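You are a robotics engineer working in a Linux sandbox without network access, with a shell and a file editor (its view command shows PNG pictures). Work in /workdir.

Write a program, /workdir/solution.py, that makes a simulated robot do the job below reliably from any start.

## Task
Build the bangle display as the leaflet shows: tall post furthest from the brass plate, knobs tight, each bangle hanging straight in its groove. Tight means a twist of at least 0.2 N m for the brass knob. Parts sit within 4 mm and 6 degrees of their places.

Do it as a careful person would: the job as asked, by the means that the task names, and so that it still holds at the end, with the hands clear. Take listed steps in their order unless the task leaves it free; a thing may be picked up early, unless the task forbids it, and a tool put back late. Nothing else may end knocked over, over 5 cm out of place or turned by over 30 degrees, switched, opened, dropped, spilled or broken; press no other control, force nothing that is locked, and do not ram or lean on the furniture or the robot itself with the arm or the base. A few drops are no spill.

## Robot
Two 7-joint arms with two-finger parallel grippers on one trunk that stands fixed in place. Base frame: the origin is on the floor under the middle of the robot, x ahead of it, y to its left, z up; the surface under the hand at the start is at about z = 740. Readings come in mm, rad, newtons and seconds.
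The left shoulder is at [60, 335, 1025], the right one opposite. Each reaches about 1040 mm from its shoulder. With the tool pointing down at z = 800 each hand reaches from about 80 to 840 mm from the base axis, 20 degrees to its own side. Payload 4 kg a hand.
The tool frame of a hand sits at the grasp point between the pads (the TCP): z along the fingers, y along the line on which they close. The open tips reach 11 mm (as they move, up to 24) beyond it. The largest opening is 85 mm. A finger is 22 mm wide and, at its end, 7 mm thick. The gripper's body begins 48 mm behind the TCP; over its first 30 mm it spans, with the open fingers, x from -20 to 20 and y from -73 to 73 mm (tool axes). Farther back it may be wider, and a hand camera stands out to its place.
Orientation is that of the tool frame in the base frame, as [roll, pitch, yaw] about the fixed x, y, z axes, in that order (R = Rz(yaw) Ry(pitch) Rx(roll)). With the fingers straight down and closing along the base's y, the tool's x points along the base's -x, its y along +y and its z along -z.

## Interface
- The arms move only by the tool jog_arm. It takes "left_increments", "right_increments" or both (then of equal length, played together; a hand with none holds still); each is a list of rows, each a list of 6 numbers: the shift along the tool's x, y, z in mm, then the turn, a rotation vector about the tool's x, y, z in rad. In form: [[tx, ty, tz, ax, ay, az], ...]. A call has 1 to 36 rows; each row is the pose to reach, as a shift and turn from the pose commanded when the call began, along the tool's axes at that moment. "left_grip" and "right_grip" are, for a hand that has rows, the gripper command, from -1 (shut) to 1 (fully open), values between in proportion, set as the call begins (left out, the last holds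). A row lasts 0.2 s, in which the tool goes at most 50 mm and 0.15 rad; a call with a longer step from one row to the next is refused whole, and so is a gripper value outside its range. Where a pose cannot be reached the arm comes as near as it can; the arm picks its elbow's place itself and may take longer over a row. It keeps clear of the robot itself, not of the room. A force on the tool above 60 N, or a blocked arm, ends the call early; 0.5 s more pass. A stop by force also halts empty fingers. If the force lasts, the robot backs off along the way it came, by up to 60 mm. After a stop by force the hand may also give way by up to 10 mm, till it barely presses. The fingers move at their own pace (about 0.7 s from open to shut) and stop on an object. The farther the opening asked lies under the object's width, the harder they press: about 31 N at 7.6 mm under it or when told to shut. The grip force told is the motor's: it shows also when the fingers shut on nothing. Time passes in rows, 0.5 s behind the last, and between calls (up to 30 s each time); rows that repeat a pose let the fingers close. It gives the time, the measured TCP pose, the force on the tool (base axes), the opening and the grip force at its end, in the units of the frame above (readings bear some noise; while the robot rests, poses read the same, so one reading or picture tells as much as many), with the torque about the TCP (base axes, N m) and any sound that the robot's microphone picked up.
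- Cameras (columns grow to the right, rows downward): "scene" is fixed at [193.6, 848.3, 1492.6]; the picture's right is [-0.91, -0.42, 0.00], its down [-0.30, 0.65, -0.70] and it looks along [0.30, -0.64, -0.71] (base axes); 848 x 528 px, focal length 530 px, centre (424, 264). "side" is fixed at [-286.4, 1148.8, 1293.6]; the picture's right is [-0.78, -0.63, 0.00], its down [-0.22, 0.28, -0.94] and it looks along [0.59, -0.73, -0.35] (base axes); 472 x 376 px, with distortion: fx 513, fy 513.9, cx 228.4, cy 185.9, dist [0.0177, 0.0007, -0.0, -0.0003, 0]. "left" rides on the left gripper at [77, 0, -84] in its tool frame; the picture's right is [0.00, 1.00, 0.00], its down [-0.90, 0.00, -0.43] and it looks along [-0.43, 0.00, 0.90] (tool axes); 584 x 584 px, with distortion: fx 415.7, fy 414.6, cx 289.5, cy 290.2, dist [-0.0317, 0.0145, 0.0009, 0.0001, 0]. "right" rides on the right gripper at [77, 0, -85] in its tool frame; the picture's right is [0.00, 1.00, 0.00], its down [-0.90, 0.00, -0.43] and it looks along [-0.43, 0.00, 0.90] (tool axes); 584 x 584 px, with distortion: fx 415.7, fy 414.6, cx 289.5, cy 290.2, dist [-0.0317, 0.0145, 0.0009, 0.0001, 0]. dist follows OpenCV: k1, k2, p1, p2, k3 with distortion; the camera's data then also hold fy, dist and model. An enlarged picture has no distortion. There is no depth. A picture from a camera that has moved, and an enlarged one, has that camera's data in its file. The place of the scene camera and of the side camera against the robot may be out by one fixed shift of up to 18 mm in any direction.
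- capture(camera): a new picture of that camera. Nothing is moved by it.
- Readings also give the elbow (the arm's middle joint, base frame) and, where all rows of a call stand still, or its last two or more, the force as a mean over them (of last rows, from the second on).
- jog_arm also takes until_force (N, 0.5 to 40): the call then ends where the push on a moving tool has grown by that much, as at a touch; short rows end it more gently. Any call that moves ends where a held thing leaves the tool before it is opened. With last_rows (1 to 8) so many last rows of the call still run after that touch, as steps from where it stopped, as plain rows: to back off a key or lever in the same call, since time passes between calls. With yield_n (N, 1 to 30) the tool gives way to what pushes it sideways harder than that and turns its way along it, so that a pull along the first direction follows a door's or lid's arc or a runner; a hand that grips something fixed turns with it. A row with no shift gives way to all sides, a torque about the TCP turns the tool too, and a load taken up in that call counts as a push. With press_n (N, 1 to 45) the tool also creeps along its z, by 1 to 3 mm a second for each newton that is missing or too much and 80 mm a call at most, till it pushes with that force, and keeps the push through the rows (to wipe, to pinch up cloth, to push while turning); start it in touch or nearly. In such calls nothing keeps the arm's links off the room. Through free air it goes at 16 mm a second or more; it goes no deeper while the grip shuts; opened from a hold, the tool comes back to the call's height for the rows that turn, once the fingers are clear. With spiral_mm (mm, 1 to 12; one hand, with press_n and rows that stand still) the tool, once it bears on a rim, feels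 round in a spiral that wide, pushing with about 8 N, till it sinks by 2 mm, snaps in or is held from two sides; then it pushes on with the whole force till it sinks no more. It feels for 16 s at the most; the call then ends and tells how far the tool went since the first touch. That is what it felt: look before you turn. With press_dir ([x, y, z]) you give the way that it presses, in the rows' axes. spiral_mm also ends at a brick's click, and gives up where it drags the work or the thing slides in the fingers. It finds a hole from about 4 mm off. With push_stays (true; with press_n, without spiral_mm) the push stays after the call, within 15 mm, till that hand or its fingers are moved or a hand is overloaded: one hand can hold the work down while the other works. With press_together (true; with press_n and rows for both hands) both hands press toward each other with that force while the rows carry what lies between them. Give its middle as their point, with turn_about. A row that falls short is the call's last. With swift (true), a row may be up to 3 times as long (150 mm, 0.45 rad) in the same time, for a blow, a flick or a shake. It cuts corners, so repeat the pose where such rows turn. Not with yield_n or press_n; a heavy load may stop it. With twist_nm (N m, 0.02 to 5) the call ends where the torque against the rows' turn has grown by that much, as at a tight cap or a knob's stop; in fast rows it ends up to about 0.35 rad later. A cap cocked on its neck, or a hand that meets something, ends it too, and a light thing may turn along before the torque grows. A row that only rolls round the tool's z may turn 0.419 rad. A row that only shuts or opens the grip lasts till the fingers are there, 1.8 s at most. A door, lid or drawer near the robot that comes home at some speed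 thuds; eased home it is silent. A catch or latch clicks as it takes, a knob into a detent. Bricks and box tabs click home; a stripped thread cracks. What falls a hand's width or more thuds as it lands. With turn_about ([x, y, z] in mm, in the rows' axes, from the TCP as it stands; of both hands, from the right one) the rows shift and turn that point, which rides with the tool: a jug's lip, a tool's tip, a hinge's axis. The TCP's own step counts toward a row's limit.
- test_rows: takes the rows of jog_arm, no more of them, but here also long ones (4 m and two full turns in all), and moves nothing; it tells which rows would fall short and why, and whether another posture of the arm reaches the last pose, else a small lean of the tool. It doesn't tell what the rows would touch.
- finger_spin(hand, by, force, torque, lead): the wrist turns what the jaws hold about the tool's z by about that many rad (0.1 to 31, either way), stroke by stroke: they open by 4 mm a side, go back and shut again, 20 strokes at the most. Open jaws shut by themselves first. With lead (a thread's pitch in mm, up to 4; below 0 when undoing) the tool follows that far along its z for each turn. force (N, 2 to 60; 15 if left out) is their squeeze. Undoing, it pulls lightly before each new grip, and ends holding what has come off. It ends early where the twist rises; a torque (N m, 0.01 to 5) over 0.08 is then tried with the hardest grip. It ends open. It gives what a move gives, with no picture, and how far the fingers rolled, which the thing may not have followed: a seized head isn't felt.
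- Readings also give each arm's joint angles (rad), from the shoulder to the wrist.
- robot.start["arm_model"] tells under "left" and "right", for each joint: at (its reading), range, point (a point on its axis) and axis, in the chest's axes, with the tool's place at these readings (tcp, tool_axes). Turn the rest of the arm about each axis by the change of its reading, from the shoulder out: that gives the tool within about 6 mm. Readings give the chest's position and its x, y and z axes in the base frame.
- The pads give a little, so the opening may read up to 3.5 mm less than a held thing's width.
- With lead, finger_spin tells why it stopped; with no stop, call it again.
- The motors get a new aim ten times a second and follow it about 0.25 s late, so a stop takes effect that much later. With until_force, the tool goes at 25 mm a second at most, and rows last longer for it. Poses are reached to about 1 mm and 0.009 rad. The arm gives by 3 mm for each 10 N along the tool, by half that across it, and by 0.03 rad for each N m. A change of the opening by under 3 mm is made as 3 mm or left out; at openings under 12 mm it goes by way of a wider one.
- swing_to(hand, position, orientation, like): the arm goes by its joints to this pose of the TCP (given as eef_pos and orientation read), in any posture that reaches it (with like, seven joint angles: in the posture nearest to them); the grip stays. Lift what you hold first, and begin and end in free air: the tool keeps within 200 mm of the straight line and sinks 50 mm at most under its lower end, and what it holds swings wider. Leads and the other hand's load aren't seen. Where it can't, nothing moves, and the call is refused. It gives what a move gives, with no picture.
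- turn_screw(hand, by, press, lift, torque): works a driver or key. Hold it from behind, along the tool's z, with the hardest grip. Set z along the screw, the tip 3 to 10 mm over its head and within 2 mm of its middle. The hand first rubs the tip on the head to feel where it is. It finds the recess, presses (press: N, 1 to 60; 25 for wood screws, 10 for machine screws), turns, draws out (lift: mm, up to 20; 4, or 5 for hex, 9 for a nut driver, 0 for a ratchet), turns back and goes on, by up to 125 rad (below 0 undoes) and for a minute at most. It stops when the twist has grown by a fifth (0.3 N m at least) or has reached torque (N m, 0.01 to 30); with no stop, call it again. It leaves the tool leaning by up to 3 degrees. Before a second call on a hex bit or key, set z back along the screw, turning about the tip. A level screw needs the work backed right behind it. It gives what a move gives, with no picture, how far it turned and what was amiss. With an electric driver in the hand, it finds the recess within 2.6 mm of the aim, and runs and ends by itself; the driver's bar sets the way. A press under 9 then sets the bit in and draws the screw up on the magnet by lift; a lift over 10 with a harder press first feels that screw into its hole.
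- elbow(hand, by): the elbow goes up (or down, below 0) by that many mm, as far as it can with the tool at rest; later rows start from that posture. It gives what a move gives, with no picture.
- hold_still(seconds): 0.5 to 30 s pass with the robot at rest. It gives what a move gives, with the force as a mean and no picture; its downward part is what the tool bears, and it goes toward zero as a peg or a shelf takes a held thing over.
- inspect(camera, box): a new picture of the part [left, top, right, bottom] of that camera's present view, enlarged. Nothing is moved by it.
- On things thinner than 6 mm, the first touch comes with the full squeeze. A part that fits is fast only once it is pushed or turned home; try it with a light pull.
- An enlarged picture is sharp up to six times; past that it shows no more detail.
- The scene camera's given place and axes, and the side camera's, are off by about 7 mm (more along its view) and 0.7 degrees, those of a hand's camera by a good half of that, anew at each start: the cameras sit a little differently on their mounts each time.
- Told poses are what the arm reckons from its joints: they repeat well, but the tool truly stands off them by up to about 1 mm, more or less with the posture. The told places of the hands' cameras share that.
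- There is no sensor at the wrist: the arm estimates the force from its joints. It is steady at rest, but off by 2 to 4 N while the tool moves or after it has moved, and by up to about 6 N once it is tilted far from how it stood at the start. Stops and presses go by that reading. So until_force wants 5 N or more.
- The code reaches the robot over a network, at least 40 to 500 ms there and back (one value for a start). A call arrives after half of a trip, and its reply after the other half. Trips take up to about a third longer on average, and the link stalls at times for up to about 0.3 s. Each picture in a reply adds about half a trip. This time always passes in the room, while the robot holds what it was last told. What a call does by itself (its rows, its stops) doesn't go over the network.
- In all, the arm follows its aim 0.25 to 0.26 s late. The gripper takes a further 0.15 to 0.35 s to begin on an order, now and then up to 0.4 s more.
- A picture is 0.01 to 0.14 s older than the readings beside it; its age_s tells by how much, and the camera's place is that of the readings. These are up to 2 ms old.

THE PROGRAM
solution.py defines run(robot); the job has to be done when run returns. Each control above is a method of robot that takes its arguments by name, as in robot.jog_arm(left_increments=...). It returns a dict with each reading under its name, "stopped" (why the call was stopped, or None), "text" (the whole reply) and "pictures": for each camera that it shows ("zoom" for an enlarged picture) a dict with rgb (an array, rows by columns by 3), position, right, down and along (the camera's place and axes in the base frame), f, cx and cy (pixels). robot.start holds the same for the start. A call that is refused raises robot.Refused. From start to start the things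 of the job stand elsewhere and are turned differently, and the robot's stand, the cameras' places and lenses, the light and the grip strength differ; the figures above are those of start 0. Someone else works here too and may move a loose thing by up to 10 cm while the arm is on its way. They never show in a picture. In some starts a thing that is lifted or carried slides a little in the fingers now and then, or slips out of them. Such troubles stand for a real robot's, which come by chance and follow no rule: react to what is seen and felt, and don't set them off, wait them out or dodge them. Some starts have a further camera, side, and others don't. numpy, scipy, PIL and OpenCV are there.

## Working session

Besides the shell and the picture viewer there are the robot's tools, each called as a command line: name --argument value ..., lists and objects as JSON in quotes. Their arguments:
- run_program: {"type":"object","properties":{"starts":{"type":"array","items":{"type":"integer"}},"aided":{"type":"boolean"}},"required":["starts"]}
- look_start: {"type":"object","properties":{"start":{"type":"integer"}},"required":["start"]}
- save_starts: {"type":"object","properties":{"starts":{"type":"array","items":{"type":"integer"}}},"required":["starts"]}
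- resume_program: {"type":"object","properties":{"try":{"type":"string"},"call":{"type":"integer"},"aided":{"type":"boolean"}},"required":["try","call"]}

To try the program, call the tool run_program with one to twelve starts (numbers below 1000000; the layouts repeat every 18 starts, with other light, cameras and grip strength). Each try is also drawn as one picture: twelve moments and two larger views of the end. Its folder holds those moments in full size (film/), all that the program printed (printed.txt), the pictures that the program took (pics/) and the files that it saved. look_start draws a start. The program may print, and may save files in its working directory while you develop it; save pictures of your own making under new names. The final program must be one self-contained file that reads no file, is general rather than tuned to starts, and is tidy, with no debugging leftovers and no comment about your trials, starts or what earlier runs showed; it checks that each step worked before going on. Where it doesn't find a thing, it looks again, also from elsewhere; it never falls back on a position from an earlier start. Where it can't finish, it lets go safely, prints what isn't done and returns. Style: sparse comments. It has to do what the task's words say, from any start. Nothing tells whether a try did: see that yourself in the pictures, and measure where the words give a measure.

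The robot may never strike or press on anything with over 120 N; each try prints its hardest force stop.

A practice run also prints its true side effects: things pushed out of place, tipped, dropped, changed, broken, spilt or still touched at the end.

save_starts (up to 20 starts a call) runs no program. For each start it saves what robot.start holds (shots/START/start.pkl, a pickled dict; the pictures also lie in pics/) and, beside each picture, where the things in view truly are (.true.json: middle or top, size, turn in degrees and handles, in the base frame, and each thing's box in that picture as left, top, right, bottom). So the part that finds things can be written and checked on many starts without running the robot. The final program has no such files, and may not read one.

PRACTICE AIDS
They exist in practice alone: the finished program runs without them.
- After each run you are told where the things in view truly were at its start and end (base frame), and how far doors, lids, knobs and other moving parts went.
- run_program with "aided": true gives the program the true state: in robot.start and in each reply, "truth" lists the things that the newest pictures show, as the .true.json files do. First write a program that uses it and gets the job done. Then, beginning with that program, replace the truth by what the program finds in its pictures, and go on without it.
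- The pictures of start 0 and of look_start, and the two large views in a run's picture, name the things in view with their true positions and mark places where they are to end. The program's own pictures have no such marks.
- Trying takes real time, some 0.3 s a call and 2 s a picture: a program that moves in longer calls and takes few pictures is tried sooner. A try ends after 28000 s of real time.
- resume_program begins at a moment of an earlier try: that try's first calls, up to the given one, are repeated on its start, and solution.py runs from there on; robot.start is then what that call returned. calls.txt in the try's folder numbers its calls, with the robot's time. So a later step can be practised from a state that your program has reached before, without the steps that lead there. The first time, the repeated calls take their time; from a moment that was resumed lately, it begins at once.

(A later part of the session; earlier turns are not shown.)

View /tmp/m1.png

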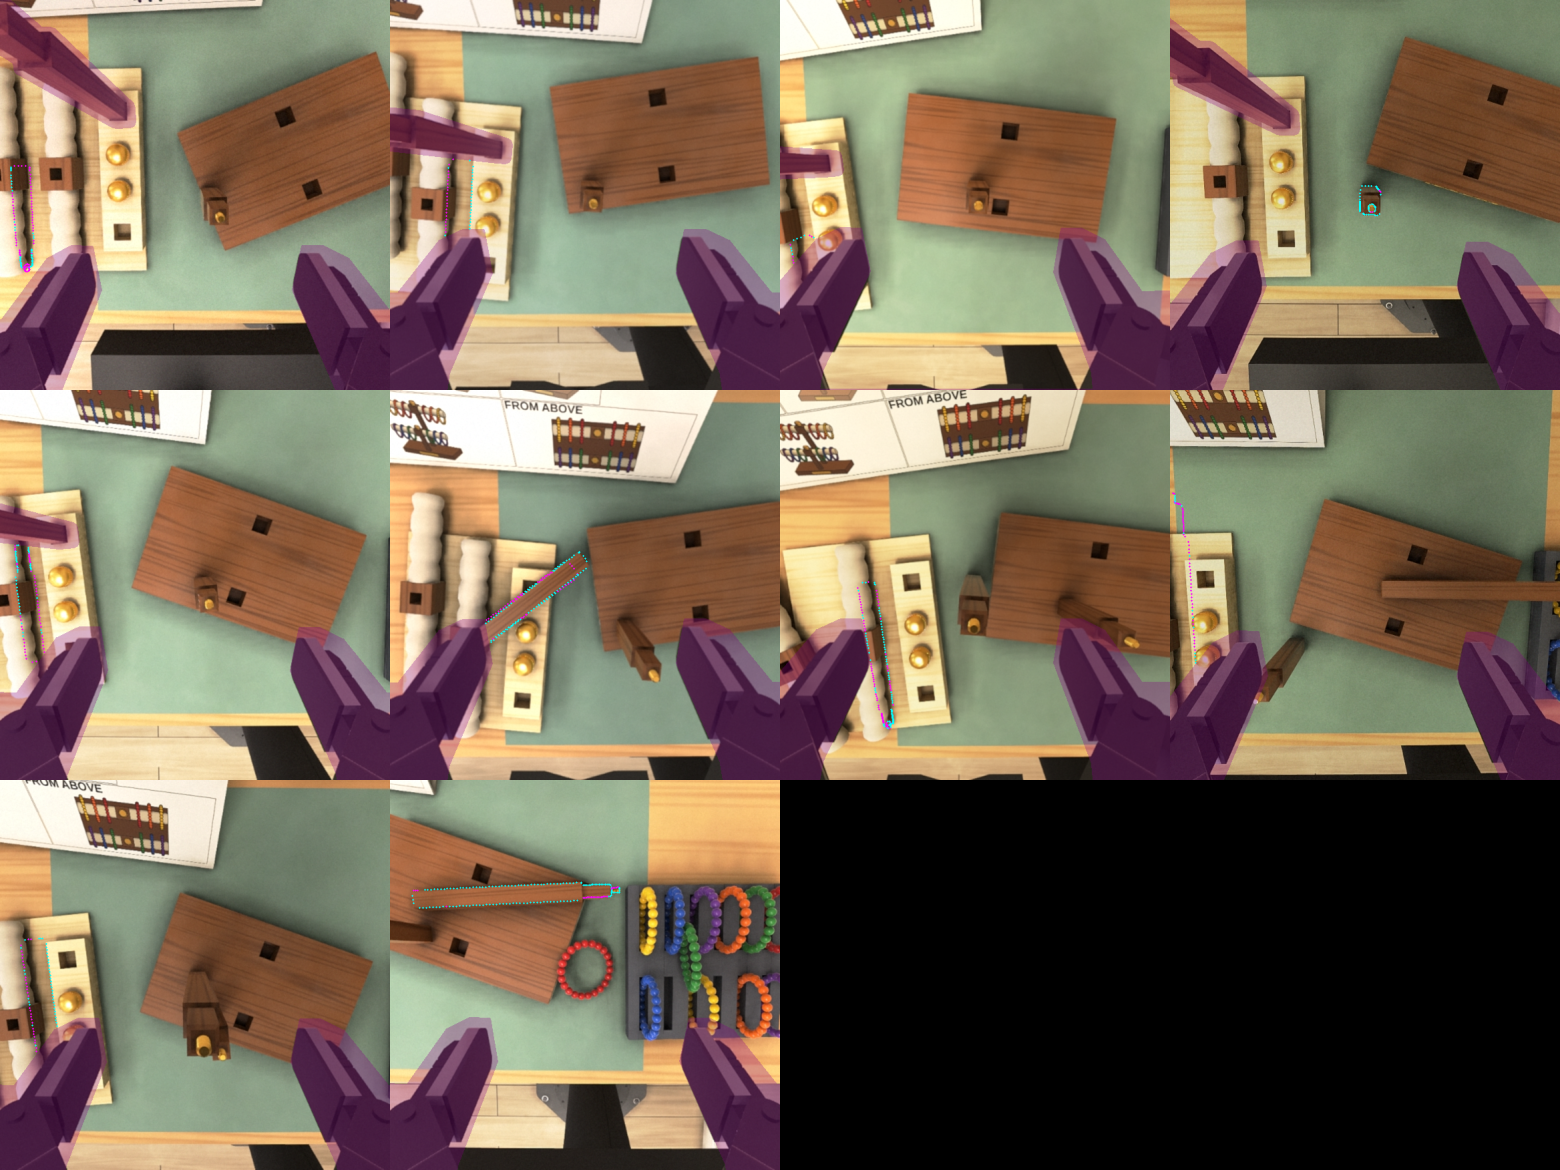

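```bash
cd /workdir; ls; ls src dev; wc -l src/*
```

```text
dev
pics
runs
shots
solution.py
src
start0
dev:
build.py
cal0.py
debug.py
e_drop.py
e_drop2.py
fix0.npy
h.py
kin.py
lg.py
m0.npy
meas.py
mock.py
mont.py
mounts.pkl
pr.py
st1.py
st2.py
sum.py
t1.py
t10.py
t11.py
t12.py
t13.py
t14.py
t15.py
t16.py
t17.py
t18.py
t2.py
t3.py
t4.py
t5.py
t6.py
t7.py
t8.py
t9.py
v0.py
x0.py
x1.py
x2.py

src:
a_base.py
b_see.py
c_arm.py
d_job.py
  129 src/a_base.py
  636 src/b_see.py
  216 src/c_arm.py
  570 src/d_job.py
 1551 total
```

```bash
cd /workdir; cat src/a_base.py
```

```text
"""Builds the bangle display with the left arm, guided by that hand's camera. Lengths are in mm."""
from collections import namedtuple

import cv2
import numpy as np
from scipy.linalg import eigh
from scipy.ndimage import gaussian_filter1d
from scipy.optimize import least_squares, minimize
from scipy.spatial.distance import cdist
from scipy.spatial.transform import Rotation

TABLE_Z = 740.0
TRAY_TOP = 6.0
PLINTH = (260.0, 160.0, 30.0)
SOCKET_Y, SOCKET_WIDTH, SOCKET_DEPTH = 48.0, 20.7, 21.0
RACK, RACK_FLOOR = (200.0, 50.0, 30.0), 10.0
POST_WIDTH, TENON_WIDTH, TENON_LENGTH, STUD_LENGTH = 20.0, 14.0, 35.0, 11.0
HUB = (40.0, 40.0, 36.0)
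BAR_END, BAR_RADIUS, GROOVE_RADIUS = 130.0, 18.0, 15.0
GROOVES = (45.0, 78.0, 111.0)
KNOB_RADIUS, KNURL, KNOB_HEIGHT = 13.0, 10.0, 21.5
RING_RADIUS, BEAD_RADIUS = 35.0, 5.0
RING_STAND, BOX_TOP = 46.0, 35.0
RING_SAG = 15.0

# The leaflet: the side of the plinth (the brass plate is at -y) and the bangles from the hub outward.
Tier = namedtuple('Tier', 'name length side colours')
TIERS = (Tier('short', 110.0, -1, ('green', 'blue', 'purple')),
         Tier('tall', 200.0, 1, ('red', 'orange', 'yellow')))

X, Y, Z = np.eye(3)
DOWN = np.diag([-1.0, 1.0, -1.0])
CAMERA_AT, CAMERA_PITCH = np.array([77.0, 0.0, -84.0]), 25.45
rad = np.radians


def rot(vector):
    return cv2.Rodrigues(np.asarray(vector, float))[0]


def rotvec(matrix):
    return Rotation.from_matrix(matrix).as_rotvec()


def frame(place=(0, 0, 0), axes=np.eye(3)):
    pose = np.eye(4)
    pose[:3, :3], pose[:3, 3] = axes, place
    return pose


def apply(pose, points):
    return np.asarray(points, float) @ pose[:3, :3].T + pose[:3, 3]


def inverse(pose):
    return frame(-pose[:3, 3] @ pose[:3, :3], pose[:3, :3].T)


def nudged(pose, step):
    """The pose after a shift and a turn (degrees) along its own axes."""
    return pose @ frame(step[:3], rot(rad(step[3:])))


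def shifted(pose, by):
    return frame(pose[:3, 3] + by, pose[:3, :3])


def at_height(pose, z):
    return shifted(pose, Z * (z - pose[2, 3]))


def flat(place, yaw):
    return frame(place, rot(Z * rad(yaw)))


def heading(vector):
    return np.degrees(np.arctan2(vector[1], vector[0]))


def upright(pose):
    return flat(pose[:3, 3], heading(pose[:3, 0]))


def turns(axis, degrees):
    return [frame(axes=rot(axis * rad(d))) for d in degrees]


def hand_pose(place, yaw, lean=0.0):
    """Fingers down. At yaw 0 the camera is on the robot's side; a lean takes the wrist away from that side."""
    return frame(place, rot(Z * rad(yaw)) @ rot(Y * rad(lean)) @ DOWN)


def unit(vectors):
    return vectors / np.maximum(np.linalg.norm(vectors, axis=-1, keepdims=True), 1e-9)


def apart(a, b):
    return np.linalg.norm(a[:3, 3] - b[:3, 3])


def turned(a, b):
    return np.degrees(np.arccos(np.clip(((a[:3, :3] * b[:3, :3]).sum() - 1) / 2, -1, 1)))


def angle(a, b):
    return np.degrees(np.arccos(np.clip(unit(a) @ unit(b), -1, 1)))


def ramp(value, zero, one):
    return np.clip((value - zero) / (one - zero), 0, 1)


def grid(xs, ys, zs):
    return np.stack(np.meshgrid(xs, ys, zs), -1).reshape(-1, 3).astype(float)


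def circle(radius, z, count=24):
    turn = np.linspace(0, 2 * np.pi, count, endpoint=False)
    return np.c_[radius * np.cos(turn), radius * np.sin(turn), np.full(count, float(z))]


def square(width, z, y=0.0):
    return np.array([[-1, -1, 0], [1, -1, 0], [1, 1, 0], [-1, 1, 0]]) * width / 2 + (0, y, z)


def block(length, width, low, high):
    return grid((-length / 2, length / 2), (-width / 2, width / 2), (low, high))
```

```bash
cd /workdir; sed -n 1,420p src/b_see.py
```

```text
# ---------------------------------------------------------------- pictures

# Hue, its tolerance, and the saturations at which a colour begins and is sure.
TINTS = {'red': (2, 7, .5, .62), 'orange': (20, 6, .68, .76), 'yellow': (46, 10, .62, .72),
         'green': (115, 22, .32, .42), 'blue': (222, 20, .3, .45), 'purple': (280, 22, .3, .42),
         'brass': (43, 11, .48, .6)}


def finger_hulls(opening):
    """Convex pieces of the gripper that its own camera sees, in the tool frame."""
    tip = np.interp(opening, (29, 51, 85), (24.5, 21.5, 13))
    gap = opening / 2 + 0.3
    hulls = [grid((-20, 20), (-40, 40), (-62, -56))]
    for side in (-1, 1):
        pad = np.vstack([grid((-12, 12), (gap, gap + 9), [tip]), grid((-12, 12), (gap, gap + 15), (tip - 8, tip - 60))])
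        link = np.vstack([grid((-14, 14), (gap + 3, gap + 32), (tip - 38, tip - 60)), grid((-14, 14), (35, 76), (-62, -75))])
        hulls += [pad * (1, side, 1), link * (1, side, 1)]
    return hulls


class View:
    """One picture with its camera; `mount` corrects the told place of the camera on the hand."""

    def __init__(self, picture, tool, opening, mount):
        self.rgb = np.asarray(picture['rgb'])[..., :3].astype(np.float32)
        u, _, vt = np.linalg.svd(np.c_[picture['right'], picture['down'], picture['along']])
        self.told = frame(picture['position'], u @ vt)
        self.focal = np.array([picture['f'], picture.get('fy', picture['f'])], float)
        self.middle = np.array([picture['cx'], picture['cy']], float)
        self.lens = np.array(picture.get('dist', np.zeros(5)), float)
        self.tool = tool
        self.materials = {}
        smooth = cv2.GaussianBlur(self.rgb, (0, 0), 0.7)
        tint = (smooth[..., :2] - smooth[..., 1:]) / (smooth.sum(2, keepdims=True) + 90)
        self.layers = np.dstack([self.rgb.mean(2), 420 * tint]).astype(np.float32)
        self.remount(mount)
        self.mask = np.ones(self.rgb.shape[:2], np.uint8)
        self.hide(tool, finger_hulls(opening), 1)

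    def remount(self, mount):
        self.pose = nudged(self.told, mount)
        self.eye = self.pose[:3, 3]

    def project(self, points):
        local = (np.asarray(points, float) - self.eye) @ self.pose[:3, :3]
        depth = np.maximum(local[..., 2], 5.0)
        x, y = local[..., 0] / depth, local[..., 1] / depth
        k1, k2, p1, p2, k3 = self.lens
        r = np.minimum(x * x + y * y, 1.5)
        gain = 1 + r * (k1 + r * (k2 + r * k3))
        bent = np.stack([x * gain + 2 * p1 * x * y + p2 * (r + 2 * x * x),
                         y * gain + p1 * (r + 2 * y * y) + 2 * p2 * x * y], -1)
        return bent * self.focal + self.middle

    def scale(self, points):
        """Pixels per mm."""
        return self.focal[0] / np.maximum((points - self.eye) @ self.pose[:3, 2], 5.0)

    def hide(self, pose, hulls, margin=3):
        for hull in hulls:
            corners = cv2.convexHull(self.project(apply(pose, hull)).clip(-2e4, 2e4).round().astype(np.int32))
            cv2.fillConvexPoly(self.mask, corners, 0)
            cv2.polylines(self.mask, [corners], True, 0, 2 * margin)

    def without(self, pose, hulls, margin=3):
        """A copy in which what these solids cover is left out."""
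        other = object.__new__(View)
        other.__dict__.update(self.__dict__, mask=self.mask.copy())
        other.hide(pose, hulls, margin)
        return other

    def sees(self, pixels, border=4):
        size = np.array(self.mask.shape[::-1])
        index = pixels.round().clip(0, size - 1).astype(int)
        inside = ((pixels > border) & (pixels < size - 1 - border)).all(-1)
        return inside & (self.mask[index[..., 1], index[..., 0]] > 0)

    def material(self, name):
        """How much each pixel looks like this material, from 0 to 1."""
        if name not in self.materials:
            smooth = cv2.GaussianBlur(self.rgb, (0, 0), 0.8) / 255
            hue, sat, val = cv2.split(cv2.cvtColor(smooth, cv2.COLOR_RGB2HSV))
            hue = (hue + 40) % 360 - 40
            if name == 'wood':
                like = (ramp(hue, 6, 12) * ramp(hue, 40, 34) * ramp(sat, .22, .35) * ramp(sat, .8, .72)
                        * np.maximum(ramp(hue, 30, 27), ramp(val, .62, .48)))
            elif name == 'velvet':
                like = ramp(sat, .36, .24) * ramp(val, .45, .65) * np.maximum(ramp(abs(hue - 40), 45, 30), ramp(sat, .1, .05))
            elif name == 'dark':
                like = ramp(val, .38, .2)
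            elif name == 'edge':
                slope = np.hypot(*np.gradient(np.log(val + 0.05)))
                like = cv2.GaussianBlur(cv2.dilate(ramp(slope, .015, .045), np.ones((3, 3))), (0, 0), 1.0)
            else:
                middle, spread, weak, strong = TINTS[name]
                like = ramp(abs(hue - middle), 1.5 * spread, spread) * ramp(sat, weak, strong) * ramp(val, .06, .14)
                if name == 'brass':
                    like *= ramp(val, .35, .5)
            self.materials[name] = like.astype(np.float32)
        return self.materials[name]

    def sample(self, name, points, unseen=0.0):
        pixels = self.project(points).astype(np.float32)
        rows = pixels.reshape(-1, pixels.shape[-2], 2)
        like = cv2.remap(self.material(name), rows[..., 0], rows[..., 1], cv2.INTER_LINEAR).reshape(pixels.shape[:-1])
        return np.where(self.sees(pixels, 1), like, unseen)

    def contrast(self, pixels, normals):
        """How plainly an edge crosses these normals at these pixels, from 0 to 1."""
        if 'slopes' not in self.materials:
            smooth = cv2.GaussianBlur(self.layers, (0, 0), 1.0)
            du, dv = (cv2.Sobel(smooth, -1, k, 1 - k, scale=0.125) for k in (1, 0))
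            self.materials['slopes'] = np.dstack([(du * du).sum(2), 2 * (du * dv).sum(2), (dv * dv).sum(2)])
        pixels = pixels.astype(np.float32)
        tensor = cv2.remap(self.materials['slopes'], pixels[..., 0], pixels[..., 1], cv2.INTER_LINEAR)
        u, v = normals.T.astype(np.float32)
        across = (tensor * np.c_[u * u, u * v, v * v]).sum(2)
        return np.maximum(2 * across - tensor[..., 0] - tensor[..., 2], 0) / (across + 40)

    def edges(self, points, tangents, reach):
        """The strongest edge across each outline point: its pixel, the normal, the offset and the strength."""
        start = self.project(points)
        along = unit(self.project(points + 0.2 * tangents) - start)
        normal = np.c_[-along[:, 1], along[:, 0]]
        steps = np.arange(-reach - 2, reach + 2.01, 0.5)
        spots = (start[:, None, None] + steps[None, :, None, None] * normal[:, None, None]
                 + np.arange(-2, 3)[None, None, :, None] * along[:, None, None]).astype(np.float32)
        spots = spots.reshape(len(start), -1, 2)
        profile = cv2.remap(self.layers, spots[..., 0], spots[..., 1], cv2.INTER_LINEAR, borderMode=cv2.BORDER_REPLICATE)
        profile = profile.reshape(len(start), len(steps), 5, 3).mean(2)
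        slope = np.linalg.norm(gaussian_filter1d(profile, 1.6, axis=1, order=1), axis=2)
        usable = self.sees(start[:, None] + steps[None, :, None] * normal[:, None], 1)
        best = (slope * usable * (1 - 0.3 * (steps / (reach + 2)) ** 2))[:, 4:-4].argmax(1) + 4
        before, peak, after = (slope[np.arange(len(start)), best + k] for k in (-1, 0, 1))
        offset = steps[best] + 0.5 * np.clip(0.5 * (before - after) / np.minimum(before - 2 * peak + after, -1e-6), -1, 1)
        return start + offset[:, None] * normal, normal, offset, peak


# ---------------------------------------------------------------- shapes of the parts

def along_path(corners, spacing, closed=True):
    """Points and tangents along a polygon, keeping a little off its sharp corners."""
    corners = np.asarray(corners, float)
    if closed:
        corners = np.vstack([corners, corners[:1]])
    lengths = np.linalg.norm(np.diff(corners, axis=0), axis=1)
    ends = np.cumsum(lengths)
    count = max(4, int(ends[-1] / spacing))
    marks = (np.arange(count) + 0.5) * ends[-1] / count
    index = np.searchsorted(ends, marks)
    left = ends[index] - marks
    tangents = unit(corners[index + 1] - corners[index])
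    keep = (lengths[index] < 3 * spacing) | (np.minimum(left, lengths[index] - left) > 0.5 * spacing)
    return np.hstack([corners[index + 1] - tangents * left[:, None], tangents])[keep]


def silhouette(view, pose, hulls, spacing):
    """The outline of a union of convex solids, as rows of point and tangent in their frame."""
    pixels = [view.project(apply(pose, hull)).astype(np.float32) for hull in hulls]
    order = [cv2.convexHull(p, returnPoints=False).ravel() for p in pixels]
    rows = []
    for i, hull in enumerate(hulls):
        path = along_path(hull[order[i]], spacing[i])
        spots = view.project(apply(pose, path[:, :3]))
        free = [all(cv2.pointPolygonTest(pixels[k][order[k]], tuple(spot), True) < -1.5
                    for k in range(len(hulls)) if k != i) for spot in spots.tolist()]
        rows.append(path[free])
    return np.vstack(rows)


def balls(centres, radius):
    return np.c_[centres, np.broadcast_to(radius, len(centres))]


def attitudes(heights, yaws=(0,), tilts=(np.eye(4),)):
    """Poses over the origin at these heights above the table."""
    return [flat((0, 0, TABLE_Z + z), yaw) @ tilt for z in heights for yaw in yaws for tilt in tilts]


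def taken(lying, lean, depth, tip=24.5):
    """The pose in the tool frame of a part that lies so, when the leaning fingers reach that far below the origin."""
    lowest = np.array([-11.0 * bool(lean), 0, tip])
    return inverse(hand_pose((0, 0, -depth), 0, lean) @ frame(-lowest)) @ lying


class Pads:
    """The free edges of the wide open pads, in the tool frame."""

    def outline(self, view, pose):
        return np.vstack([along_path(np.array(edge) * (1, side, 1), 2, closed=False) for side in (-1, 1)
                          for edge in ([(-7, 42.5, 11), (7, 42.5, 11)], [(-10.6, 42.5, 6), (-10.6, 42.5, -22)])])


class Plinth:
    """Its frame is in the middle of its top, x along its length."""
    hulls = [block(*PLINTH[:2], -PLINTH[2], 0)]
    rests = attitudes([PLINTH[2]], range(0, 180, 4))
    marks = [('wood', grid(np.linspace(-120, 120, 9), (-70, -35, 0, 35, 70), [0]), 1.0),
             ('wood', along_path(square(2, 0) * (152, 102, 0), 25)[:, :3], -1.0),
             ('dark', grid((-4, 4), (-52, -44, 44, 52), [0]), 0.1)]

    def outline(self, view, pose):
        sockets = [along_path(square(SOCKET_WIDTH, 0, side * SOCKET_Y), 3.5) for side in (-1, 1)]
        return np.vstack([silhouette(view, pose, self.hulls, [7])] + sockets)


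class Socket:
    def outline(self, view, pose):
        return along_path(square(SOCKET_WIDTH, 0), 1.0)


Fit = namedtuple('Fit', 'pose quality')

# A way to hold a part: its pose in the tool frame, the jaws' width on it and their opening round it, how far they reach
# over it, how much short of that still holds, from how far it is looked at, and whether it can be fitted so.
Grip = namedtuple('Grip', 'held width opening overlap spare standoff final')
LYING, FLIPPED = turns(Y, (90, 180))


def best_of(fits):
    return max(fits, key=lambda fit: fit.quality, default=Fit(None, 0.0))


class Part:
    """What is known of a kind of part.

    hulls: what it hides. balls: the room it takes. marks: its materials. likes: turns that leave it as it is.
    rests: how it is supplied. strays: how it may come to lie. lays: how it is best put down.
    plain, faint, sure: the least score for its marks at rest and astray, and for a fit.
    near, adrift, play: the doubts of its pose before it is taken, when astray, and on the display.
    """
    count, sure, tolerance = 2, 0.45, 8.0
    centre = np.zeros(3)
    variants = [np.eye(4)]

    @property
    def stray_marks(self):
        return self.marks

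    def fit(self, views, guess, doubt, about=None):
        return fit_edges(views, self, guess, doubt, about)

    def spot(self, views, guess):
        """Fits it as it is supplied."""
        return self.fit(views, guess, self.near)

    def examine(self, views, guess):
        """Fits it however it lies."""
        middles = [guess @ frame(self.centre) @ turn for turn in self.variants]
        return best_of(self.fit(views, middle @ frame(-self.centre), self.adrift, middle) for middle in middles)

    def locate(self, view, guess):
        return self.fit([view], guess, self.near, upright(guess))


class Post(Part):
    """Its frame is in the middle of its foot."""
    count, lift, cell, plain, faint, sure = 1, 60.0, 3.0, 0.3, 0.6, 0.5
    likes, variants = turns(Z, range(0, 360, 90)), turns(Z, (0, 30, 60))
    near, adrift, play = (4, 4, 1, 0.2, 0.2, 1.5), (4, 4, 4, 3, 3, 8), (0.5, 0.5, 3, 0.7, 0.7, 1.5)
    rests = attitudes([RACK_FLOOR])

    def __init__(self, tier):
        self.kind, self.length = f'{tier.name} post', tier.length
        length, neck = tier.length, tier.length + TENON_LENGTH
        top = neck + STUD_LENGTH
        self.centre = Z * 0.44 * top
        self.stud = np.vstack([circle(2.9, neck + 2, 12), circle(2.9, top - 0.5, 12)])
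        tenon = np.vstack([block(TENON_WIDTH, TENON_WIDTH, length, neck - 2), square(TENON_WIDTH - 2, neck)])
        self.hulls = [block(POST_WIDTH, POST_WIDTH, 0, length), tenon, self.stud]
        levels = np.arange(12, top, 12)
        self.balls = balls(grid([0], [0], levels), np.interp(levels, (length - 10, length, neck), (13, 10, 6)))
        levels = np.linspace(SOCKET_DEPTH + 5, length, 7)
        self.marks = [('wood', grid([0], [0], np.r_[levels, neck - 12]), 1.0),
                      ('wood', np.vstack([circle(24, z, 6) for z in levels[::2]]), -0.6),
                      ('wood', grid([0], [0], (top + 12, top + 24)), -0.2),
                      ('brass', grid([0], [0], (top - 5, top - 1)), 0.35)]
        middle = frame(-self.centre)
        self.strays = (attitudes((0, 8, 30)) + attitudes(range(10, 71, 12), range(0, 360, 4), [t @ middle for t in turns(Y, (74, 82, 90, 98, 106))]))
        self.lays = [frame(Z * POST_WIDTH / 2) @ LYING @ middle, np.eye(4)]
        self.grips = [Grip(frame((0, 0, length + 26), DOWN), TENON_WIDTH, 36.0, 44.0, 8.0, 66.0, True),
                      Grip(taken(LYING @ frame(-Z * min(95, length - 28)), 45, 8), POST_WIDTH, 40.0, 32.0, 6.0, 70.0, True),
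                      Grip(taken(LYING @ middle, 0, 8), POST_WIDTH, 40.0, 22.0, 6.0, 90.0, False)]

    @property
    def stray_marks(self):
        return self.marks + [('edge', grid([0], (-10.5, 10.5), np.linspace(8, self.length - 5, 10)), 0.6)]

    def outline(self, view, pose):
        body = block(POST_WIDTH, POST_WIDTH, SOCKET_DEPTH - 0.5 if pose[2, 2] > 0.9 else 0, self.length)
        return np.vstack([silhouette(view, pose, [body, self.hulls[1]], [4, 1.5]), silhouette(view, pose, [self.stud], [1.5])])

    def spot(self, views, guess):
        return best_of(self.fit(views, guess @ turn, (3, 3, 0.5, 0.1, 0.1, 8)) for turn in self.variants)

    def in_hand(self, view, guess, doubt):
        return fit_edges([view], FreePost(self), guess, doubt * np.array([4, 0.6, 4, 0.4, 3, 1]), view.tool)


class FreePost:
    """A post with its foot in sight."""

    def __init__(self, post):
        self.post = post

    def outline(self, view, pose):
        rows = silhouette(view, pose, self.post.hulls[:1], [1.2])
        rows = rows[((rows[:, 2] < 1) | (np.arange(len(rows)) % 3 == 0)) & (rows[:, 2] < self.post.length - 3)]
        return np.vstack([rows, silhouette(view, pose, [self.post.stud], [1])])


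class Bar(Part):
    """Its frame is in the middle of the hub, x along the bar and z along the hole."""
    kind, lift, cell, plain, faint = 'bar', 60.0, 4.0, 1.4, 1.2
    likes = [flip @ turn for flip in turns(X, (0, 180)) for turn in turns(Z, (0, 180))]
    variants = turns(X, range(0, 180, 30))
    near, adrift, play = (4, 4, 3, 3, 1, 2), (4, 5, 5, 8, 3, 3), (1, 1, 3, 0.7, 0.7, 1.5)
    rests = attitudes([TRAY_TOP + BAR_RADIUS], range(0, 180, 4))
    strays = (attitudes(range(20, 71, 12), range(0, 180, 4), turns(Y, (-18, -9, 0, 9, 18)))
              + attitudes([PLINTH[2] - SOCKET_DEPTH + tier.length + BAR_RADIUS for tier in TIERS], range(0, 180, 4)))
    lays = [frame(Z * HUB[2] / 2)] + [frame(Z * 26) @ turn for turn in turns(X, [34])]
    grips = [Grip(frame((0, 0, 12.5), DOWN), HUB[1], 52.0, 30.0, 17.0, 110.0, True),
             Grip(taken(turns(X, [90])[0], 0, 0, tip=23), HUB[2], 48.0, 22.0, 8.0, 110.0, False)]
    profile = np.array([(HUB[0] / 2, BAR_RADIUS)]
                       + [step for g in GROOVES for step in ((g - 9, BAR_RADIUS), (g, GROOVE_RADIUS), (g + 9, BAR_RADIUS))]
                       + [(BAR_END - 3, BAR_RADIUS), (BAR_END, BAR_RADIUS - 3)])
    hub = block(*HUB[:2], -HUB[2] / 2, HUB[2] / 2)
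    hulls = [hub] + [np.vstack([circle(BAR_RADIUS, x, 16) for x in ends])[:, ::-1]
                     for ends in ((HUB[0] / 2, BAR_END), (-HUB[0] / 2, -BAR_END))]
    balls = np.vstack([balls(grid(np.arange(-117, 118, 13), [0], [0]), 18.5), balls(block(22, 22, -9, 9), 11)])
    marks = [('wood', np.delete(grid((-14, 0, 14), (-14, 0, 14), [18]), 4, 0), 1.0),
             ('dark', grid([0], [0], [18]), 0.15),
             ('velvet', grid(np.r_[-120:-25:15, 30:125:15], (-7, 7), [10]), 1.0),
             ('velvet', grid(np.r_[-120:-25:30, 30:125:30], (-27, 27), [0]), -0.3),
             ('wood', grid((-34, 34), (-8, 8), [10]), -0.5)]

    def hub_top(self, pose):
        """The edges of the hub's upper face, with the hole unless the bar lies on its side."""
        if abs(pose[2, 2]) < abs(pose[2, 1]):
            return along_path((square(2, 1) * (HUB[0], HUB[2], np.sign(pose[2, 1]) * HUB[1]) / 2)[:, (0, 2, 1)], 2)
        z = np.sign(pose[2, 2]) * HUB[2] / 2
        return np.vstack([along_path(square(HUB[0], z), 2), along_path(square(TENON_WIDTH + 0.7, z), 1.5)])

    def outline(self, view, pose):
        eye = apply(inverse(pose), view.eye)
        facing, distance = np.arctan2(eye[2], eye[1]), np.hypot(eye[1], eye[2])
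        xs = np.arange(HUB[0] / 2 + 4.5, BAR_END - 4, 2.0)
        radii = np.interp(xs, *self.profile.T)
        slopes = (np.interp(xs + 0.1, *self.profile.T) - radii) / 0.1
        rows = []
        for side in (-1, 1):
            spread = np.arccos(np.clip((radii + slopes * (side * eye[0] - xs)) / distance, -1, 1))
            for turn in (facing - spread, facing + spread):
                out = np.c_[np.zeros(len(xs)), np.cos(turn), np.sin(turn)]
                points = side * xs[:, None] * X + radii[:, None] * out
                rows.append(np.hstack([points, unit(side * X + slopes[:, None] * out)])[abs(side * eye[0] - xs) < 1.4 * distance])
            cap = np.vstack([circle(r, side * x) for x, r in self.profile[-3:]])[:, ::-1]
            end = silhouette(view, pose, [cap], [2])
            rows.append(end[side * end[:, 0] > BAR_END - 3.5])
        rows = np.vstack(rows)
        rows = rows[view.without(pose, [self.hub]).sees(view.project(apply(pose, rows[:, :3])))]
        return np.vstack([rows, self.hub_top(pose)])

    def in_hand(self, view, guess, doubt):
        return self.fit([view], guess, doubt * np.array([3, 0.3, 2, 0.3, 2.5, 0.3]), view.tool)


class Knob(Part):
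    """Its frame is in the middle of its underside."""
    kind, lift, cell, plain, faint = 'knob', 35.0, 2.0, 0.6, 0.5
    centre = Z * 9.0
    likes = turns(Z, range(0, 360, 15))
    variants = turns(Y, (0, 180)) + [turn @ tilt for turn in turns(Z, range(0, 360, 45)) for tilt in turns(Y, (45, 90, 135))]
    near, adrift, play = (4, 4, 0.4, 0.1, 0.1, 0.01), (2, 2, 2, 10, 10, 0.01), (0.3, 0.3, 3, 0.1, 0.1, 0.01)
    rests, strays = attitudes([RACK[2]]), attitudes(range(0, 49, 6))
    lays = [frame(Z * 11) @ tilt @ frame(-Z * 9) for tilt in turns(Y, (0, 15, 35, 90))]
    grips = [Grip(frame((0, 0, 26), DOWN), 25.0, 38.0, 20.0, 3.0, 60.0, True)] + [
        Grip(taken(lying @ frame(-Z * 7), lean, 10), 25.0, 38.0, 28.0, 6.0, 60.0, False)
        for lying, lean in ((LYING, 35), (LYING, 0), (FLIPPED, 45))]
    hulls = [np.vstack([circle(KNOB_RADIUS, 0, 32)] + [circle(KNOB_RADIUS * np.cos(a), KNURL + (KNOB_HEIGHT - KNURL) * np.sin(a), 32)
                                                       for a in np.linspace(0, 1.5, 7)])]
    balls = balls([centre], 14)
    marks = [('brass', np.vstack([circle(6, 12, 8), circle(10, 12, 12)]), 1.0), ('brass', circle(21, 10, 16), -1.0)]

    def outline(self, view, pose):
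        return silhouette(view, pose, self.hulls, [1.2])

    def examine(self, views, guess):
        fit = super().examine(views, guess)
        if fit.pose[2, 2] > np.cos(rad(18)):
            return self.fit(views, frame(apply(fit.pose, self.centre) - self.centre), (1, 1, 1, 0.1, 0.1, 0.01))
        return fit

    def in_hand(self, view, guess, doubt):
        return self.fit([view], guess, doubt * np.array([2.5, 0.3, 0.7, 0.1, 0.5, 0.01]))


class Ring(Part):
    """A bangle; its frame is in its middle, x along its axis."""
    lift, cell, plain, faint, sure, tolerance = 90.0, 3.0, 0.55, 0.35, 0.68, 3.5
    likes = [flip @ turn for flip in turns(Z, (0, 180)) for turn in turns(X, range(0, 360, 5))]
    near, adrift, play = (3, 3, 0, 0, 1, 2), (4, 4, 4, 0, 8, 8), (4, 2, 2, 0, 4, 4)
    rests = attitudes([RING_STAND], range(0, 180, 6))
    strays = (attitudes(range(5, 96, 10), range(0, 360, 12), turns(Y, (0, 15, 30, 45, 65, 90)))
              + attitudes([PLINTH[2] - SOCKET_DEPTH + tier.length + BAR_RADIUS - RING_SAG for tier in TIERS], range(0, 180, 6)))
    lays = [frame(Z * BEAD_RADIUS) @ LYING, frame(Z * (RING_RADIUS + BEAD_RADIUS))]
    grips = [Grip(frame((0, 0, 53), np.c_[Y, X, -Z]), 2 * BEAD_RADIUS, 20.0, 13.0, 2.0, 50.0, True)] + [
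        Grip(taken(LYING, lean, 4, tip=13.5), 2 * (RING_RADIUS + BEAD_RADIUS), 85.0, 16.0, 4.0, 70.0, bool(lean)) for lean in (50, 0)]
    line = circle(RING_RADIUS, 0, 60)[:, ::-1]
    hulls = [np.vstack([circle(RING_RADIUS + BEAD_RADIUS * np.cos(a) - 0.15, BEAD_RADIUS * np.sin(a), 60)
                        for a in np.linspace(-np.pi / 2, np.pi / 2, 11)])[:, ::-1]]
    balls = balls(line[::3], 6)

    def __init__(self, colour):
        self.colour, self.kind = colour, f'{colour} bangle'
        arc = self.line[::3][self.line[::3, 2] > -1]
        self.marks = [(colour, arc, 1.0), (colour, np.vstack([arc + 13 * X, arc - 13 * X]), -1.0),
                      (colour, grid([0], (-52, 52), [0]), -0.3)]

    @property
```

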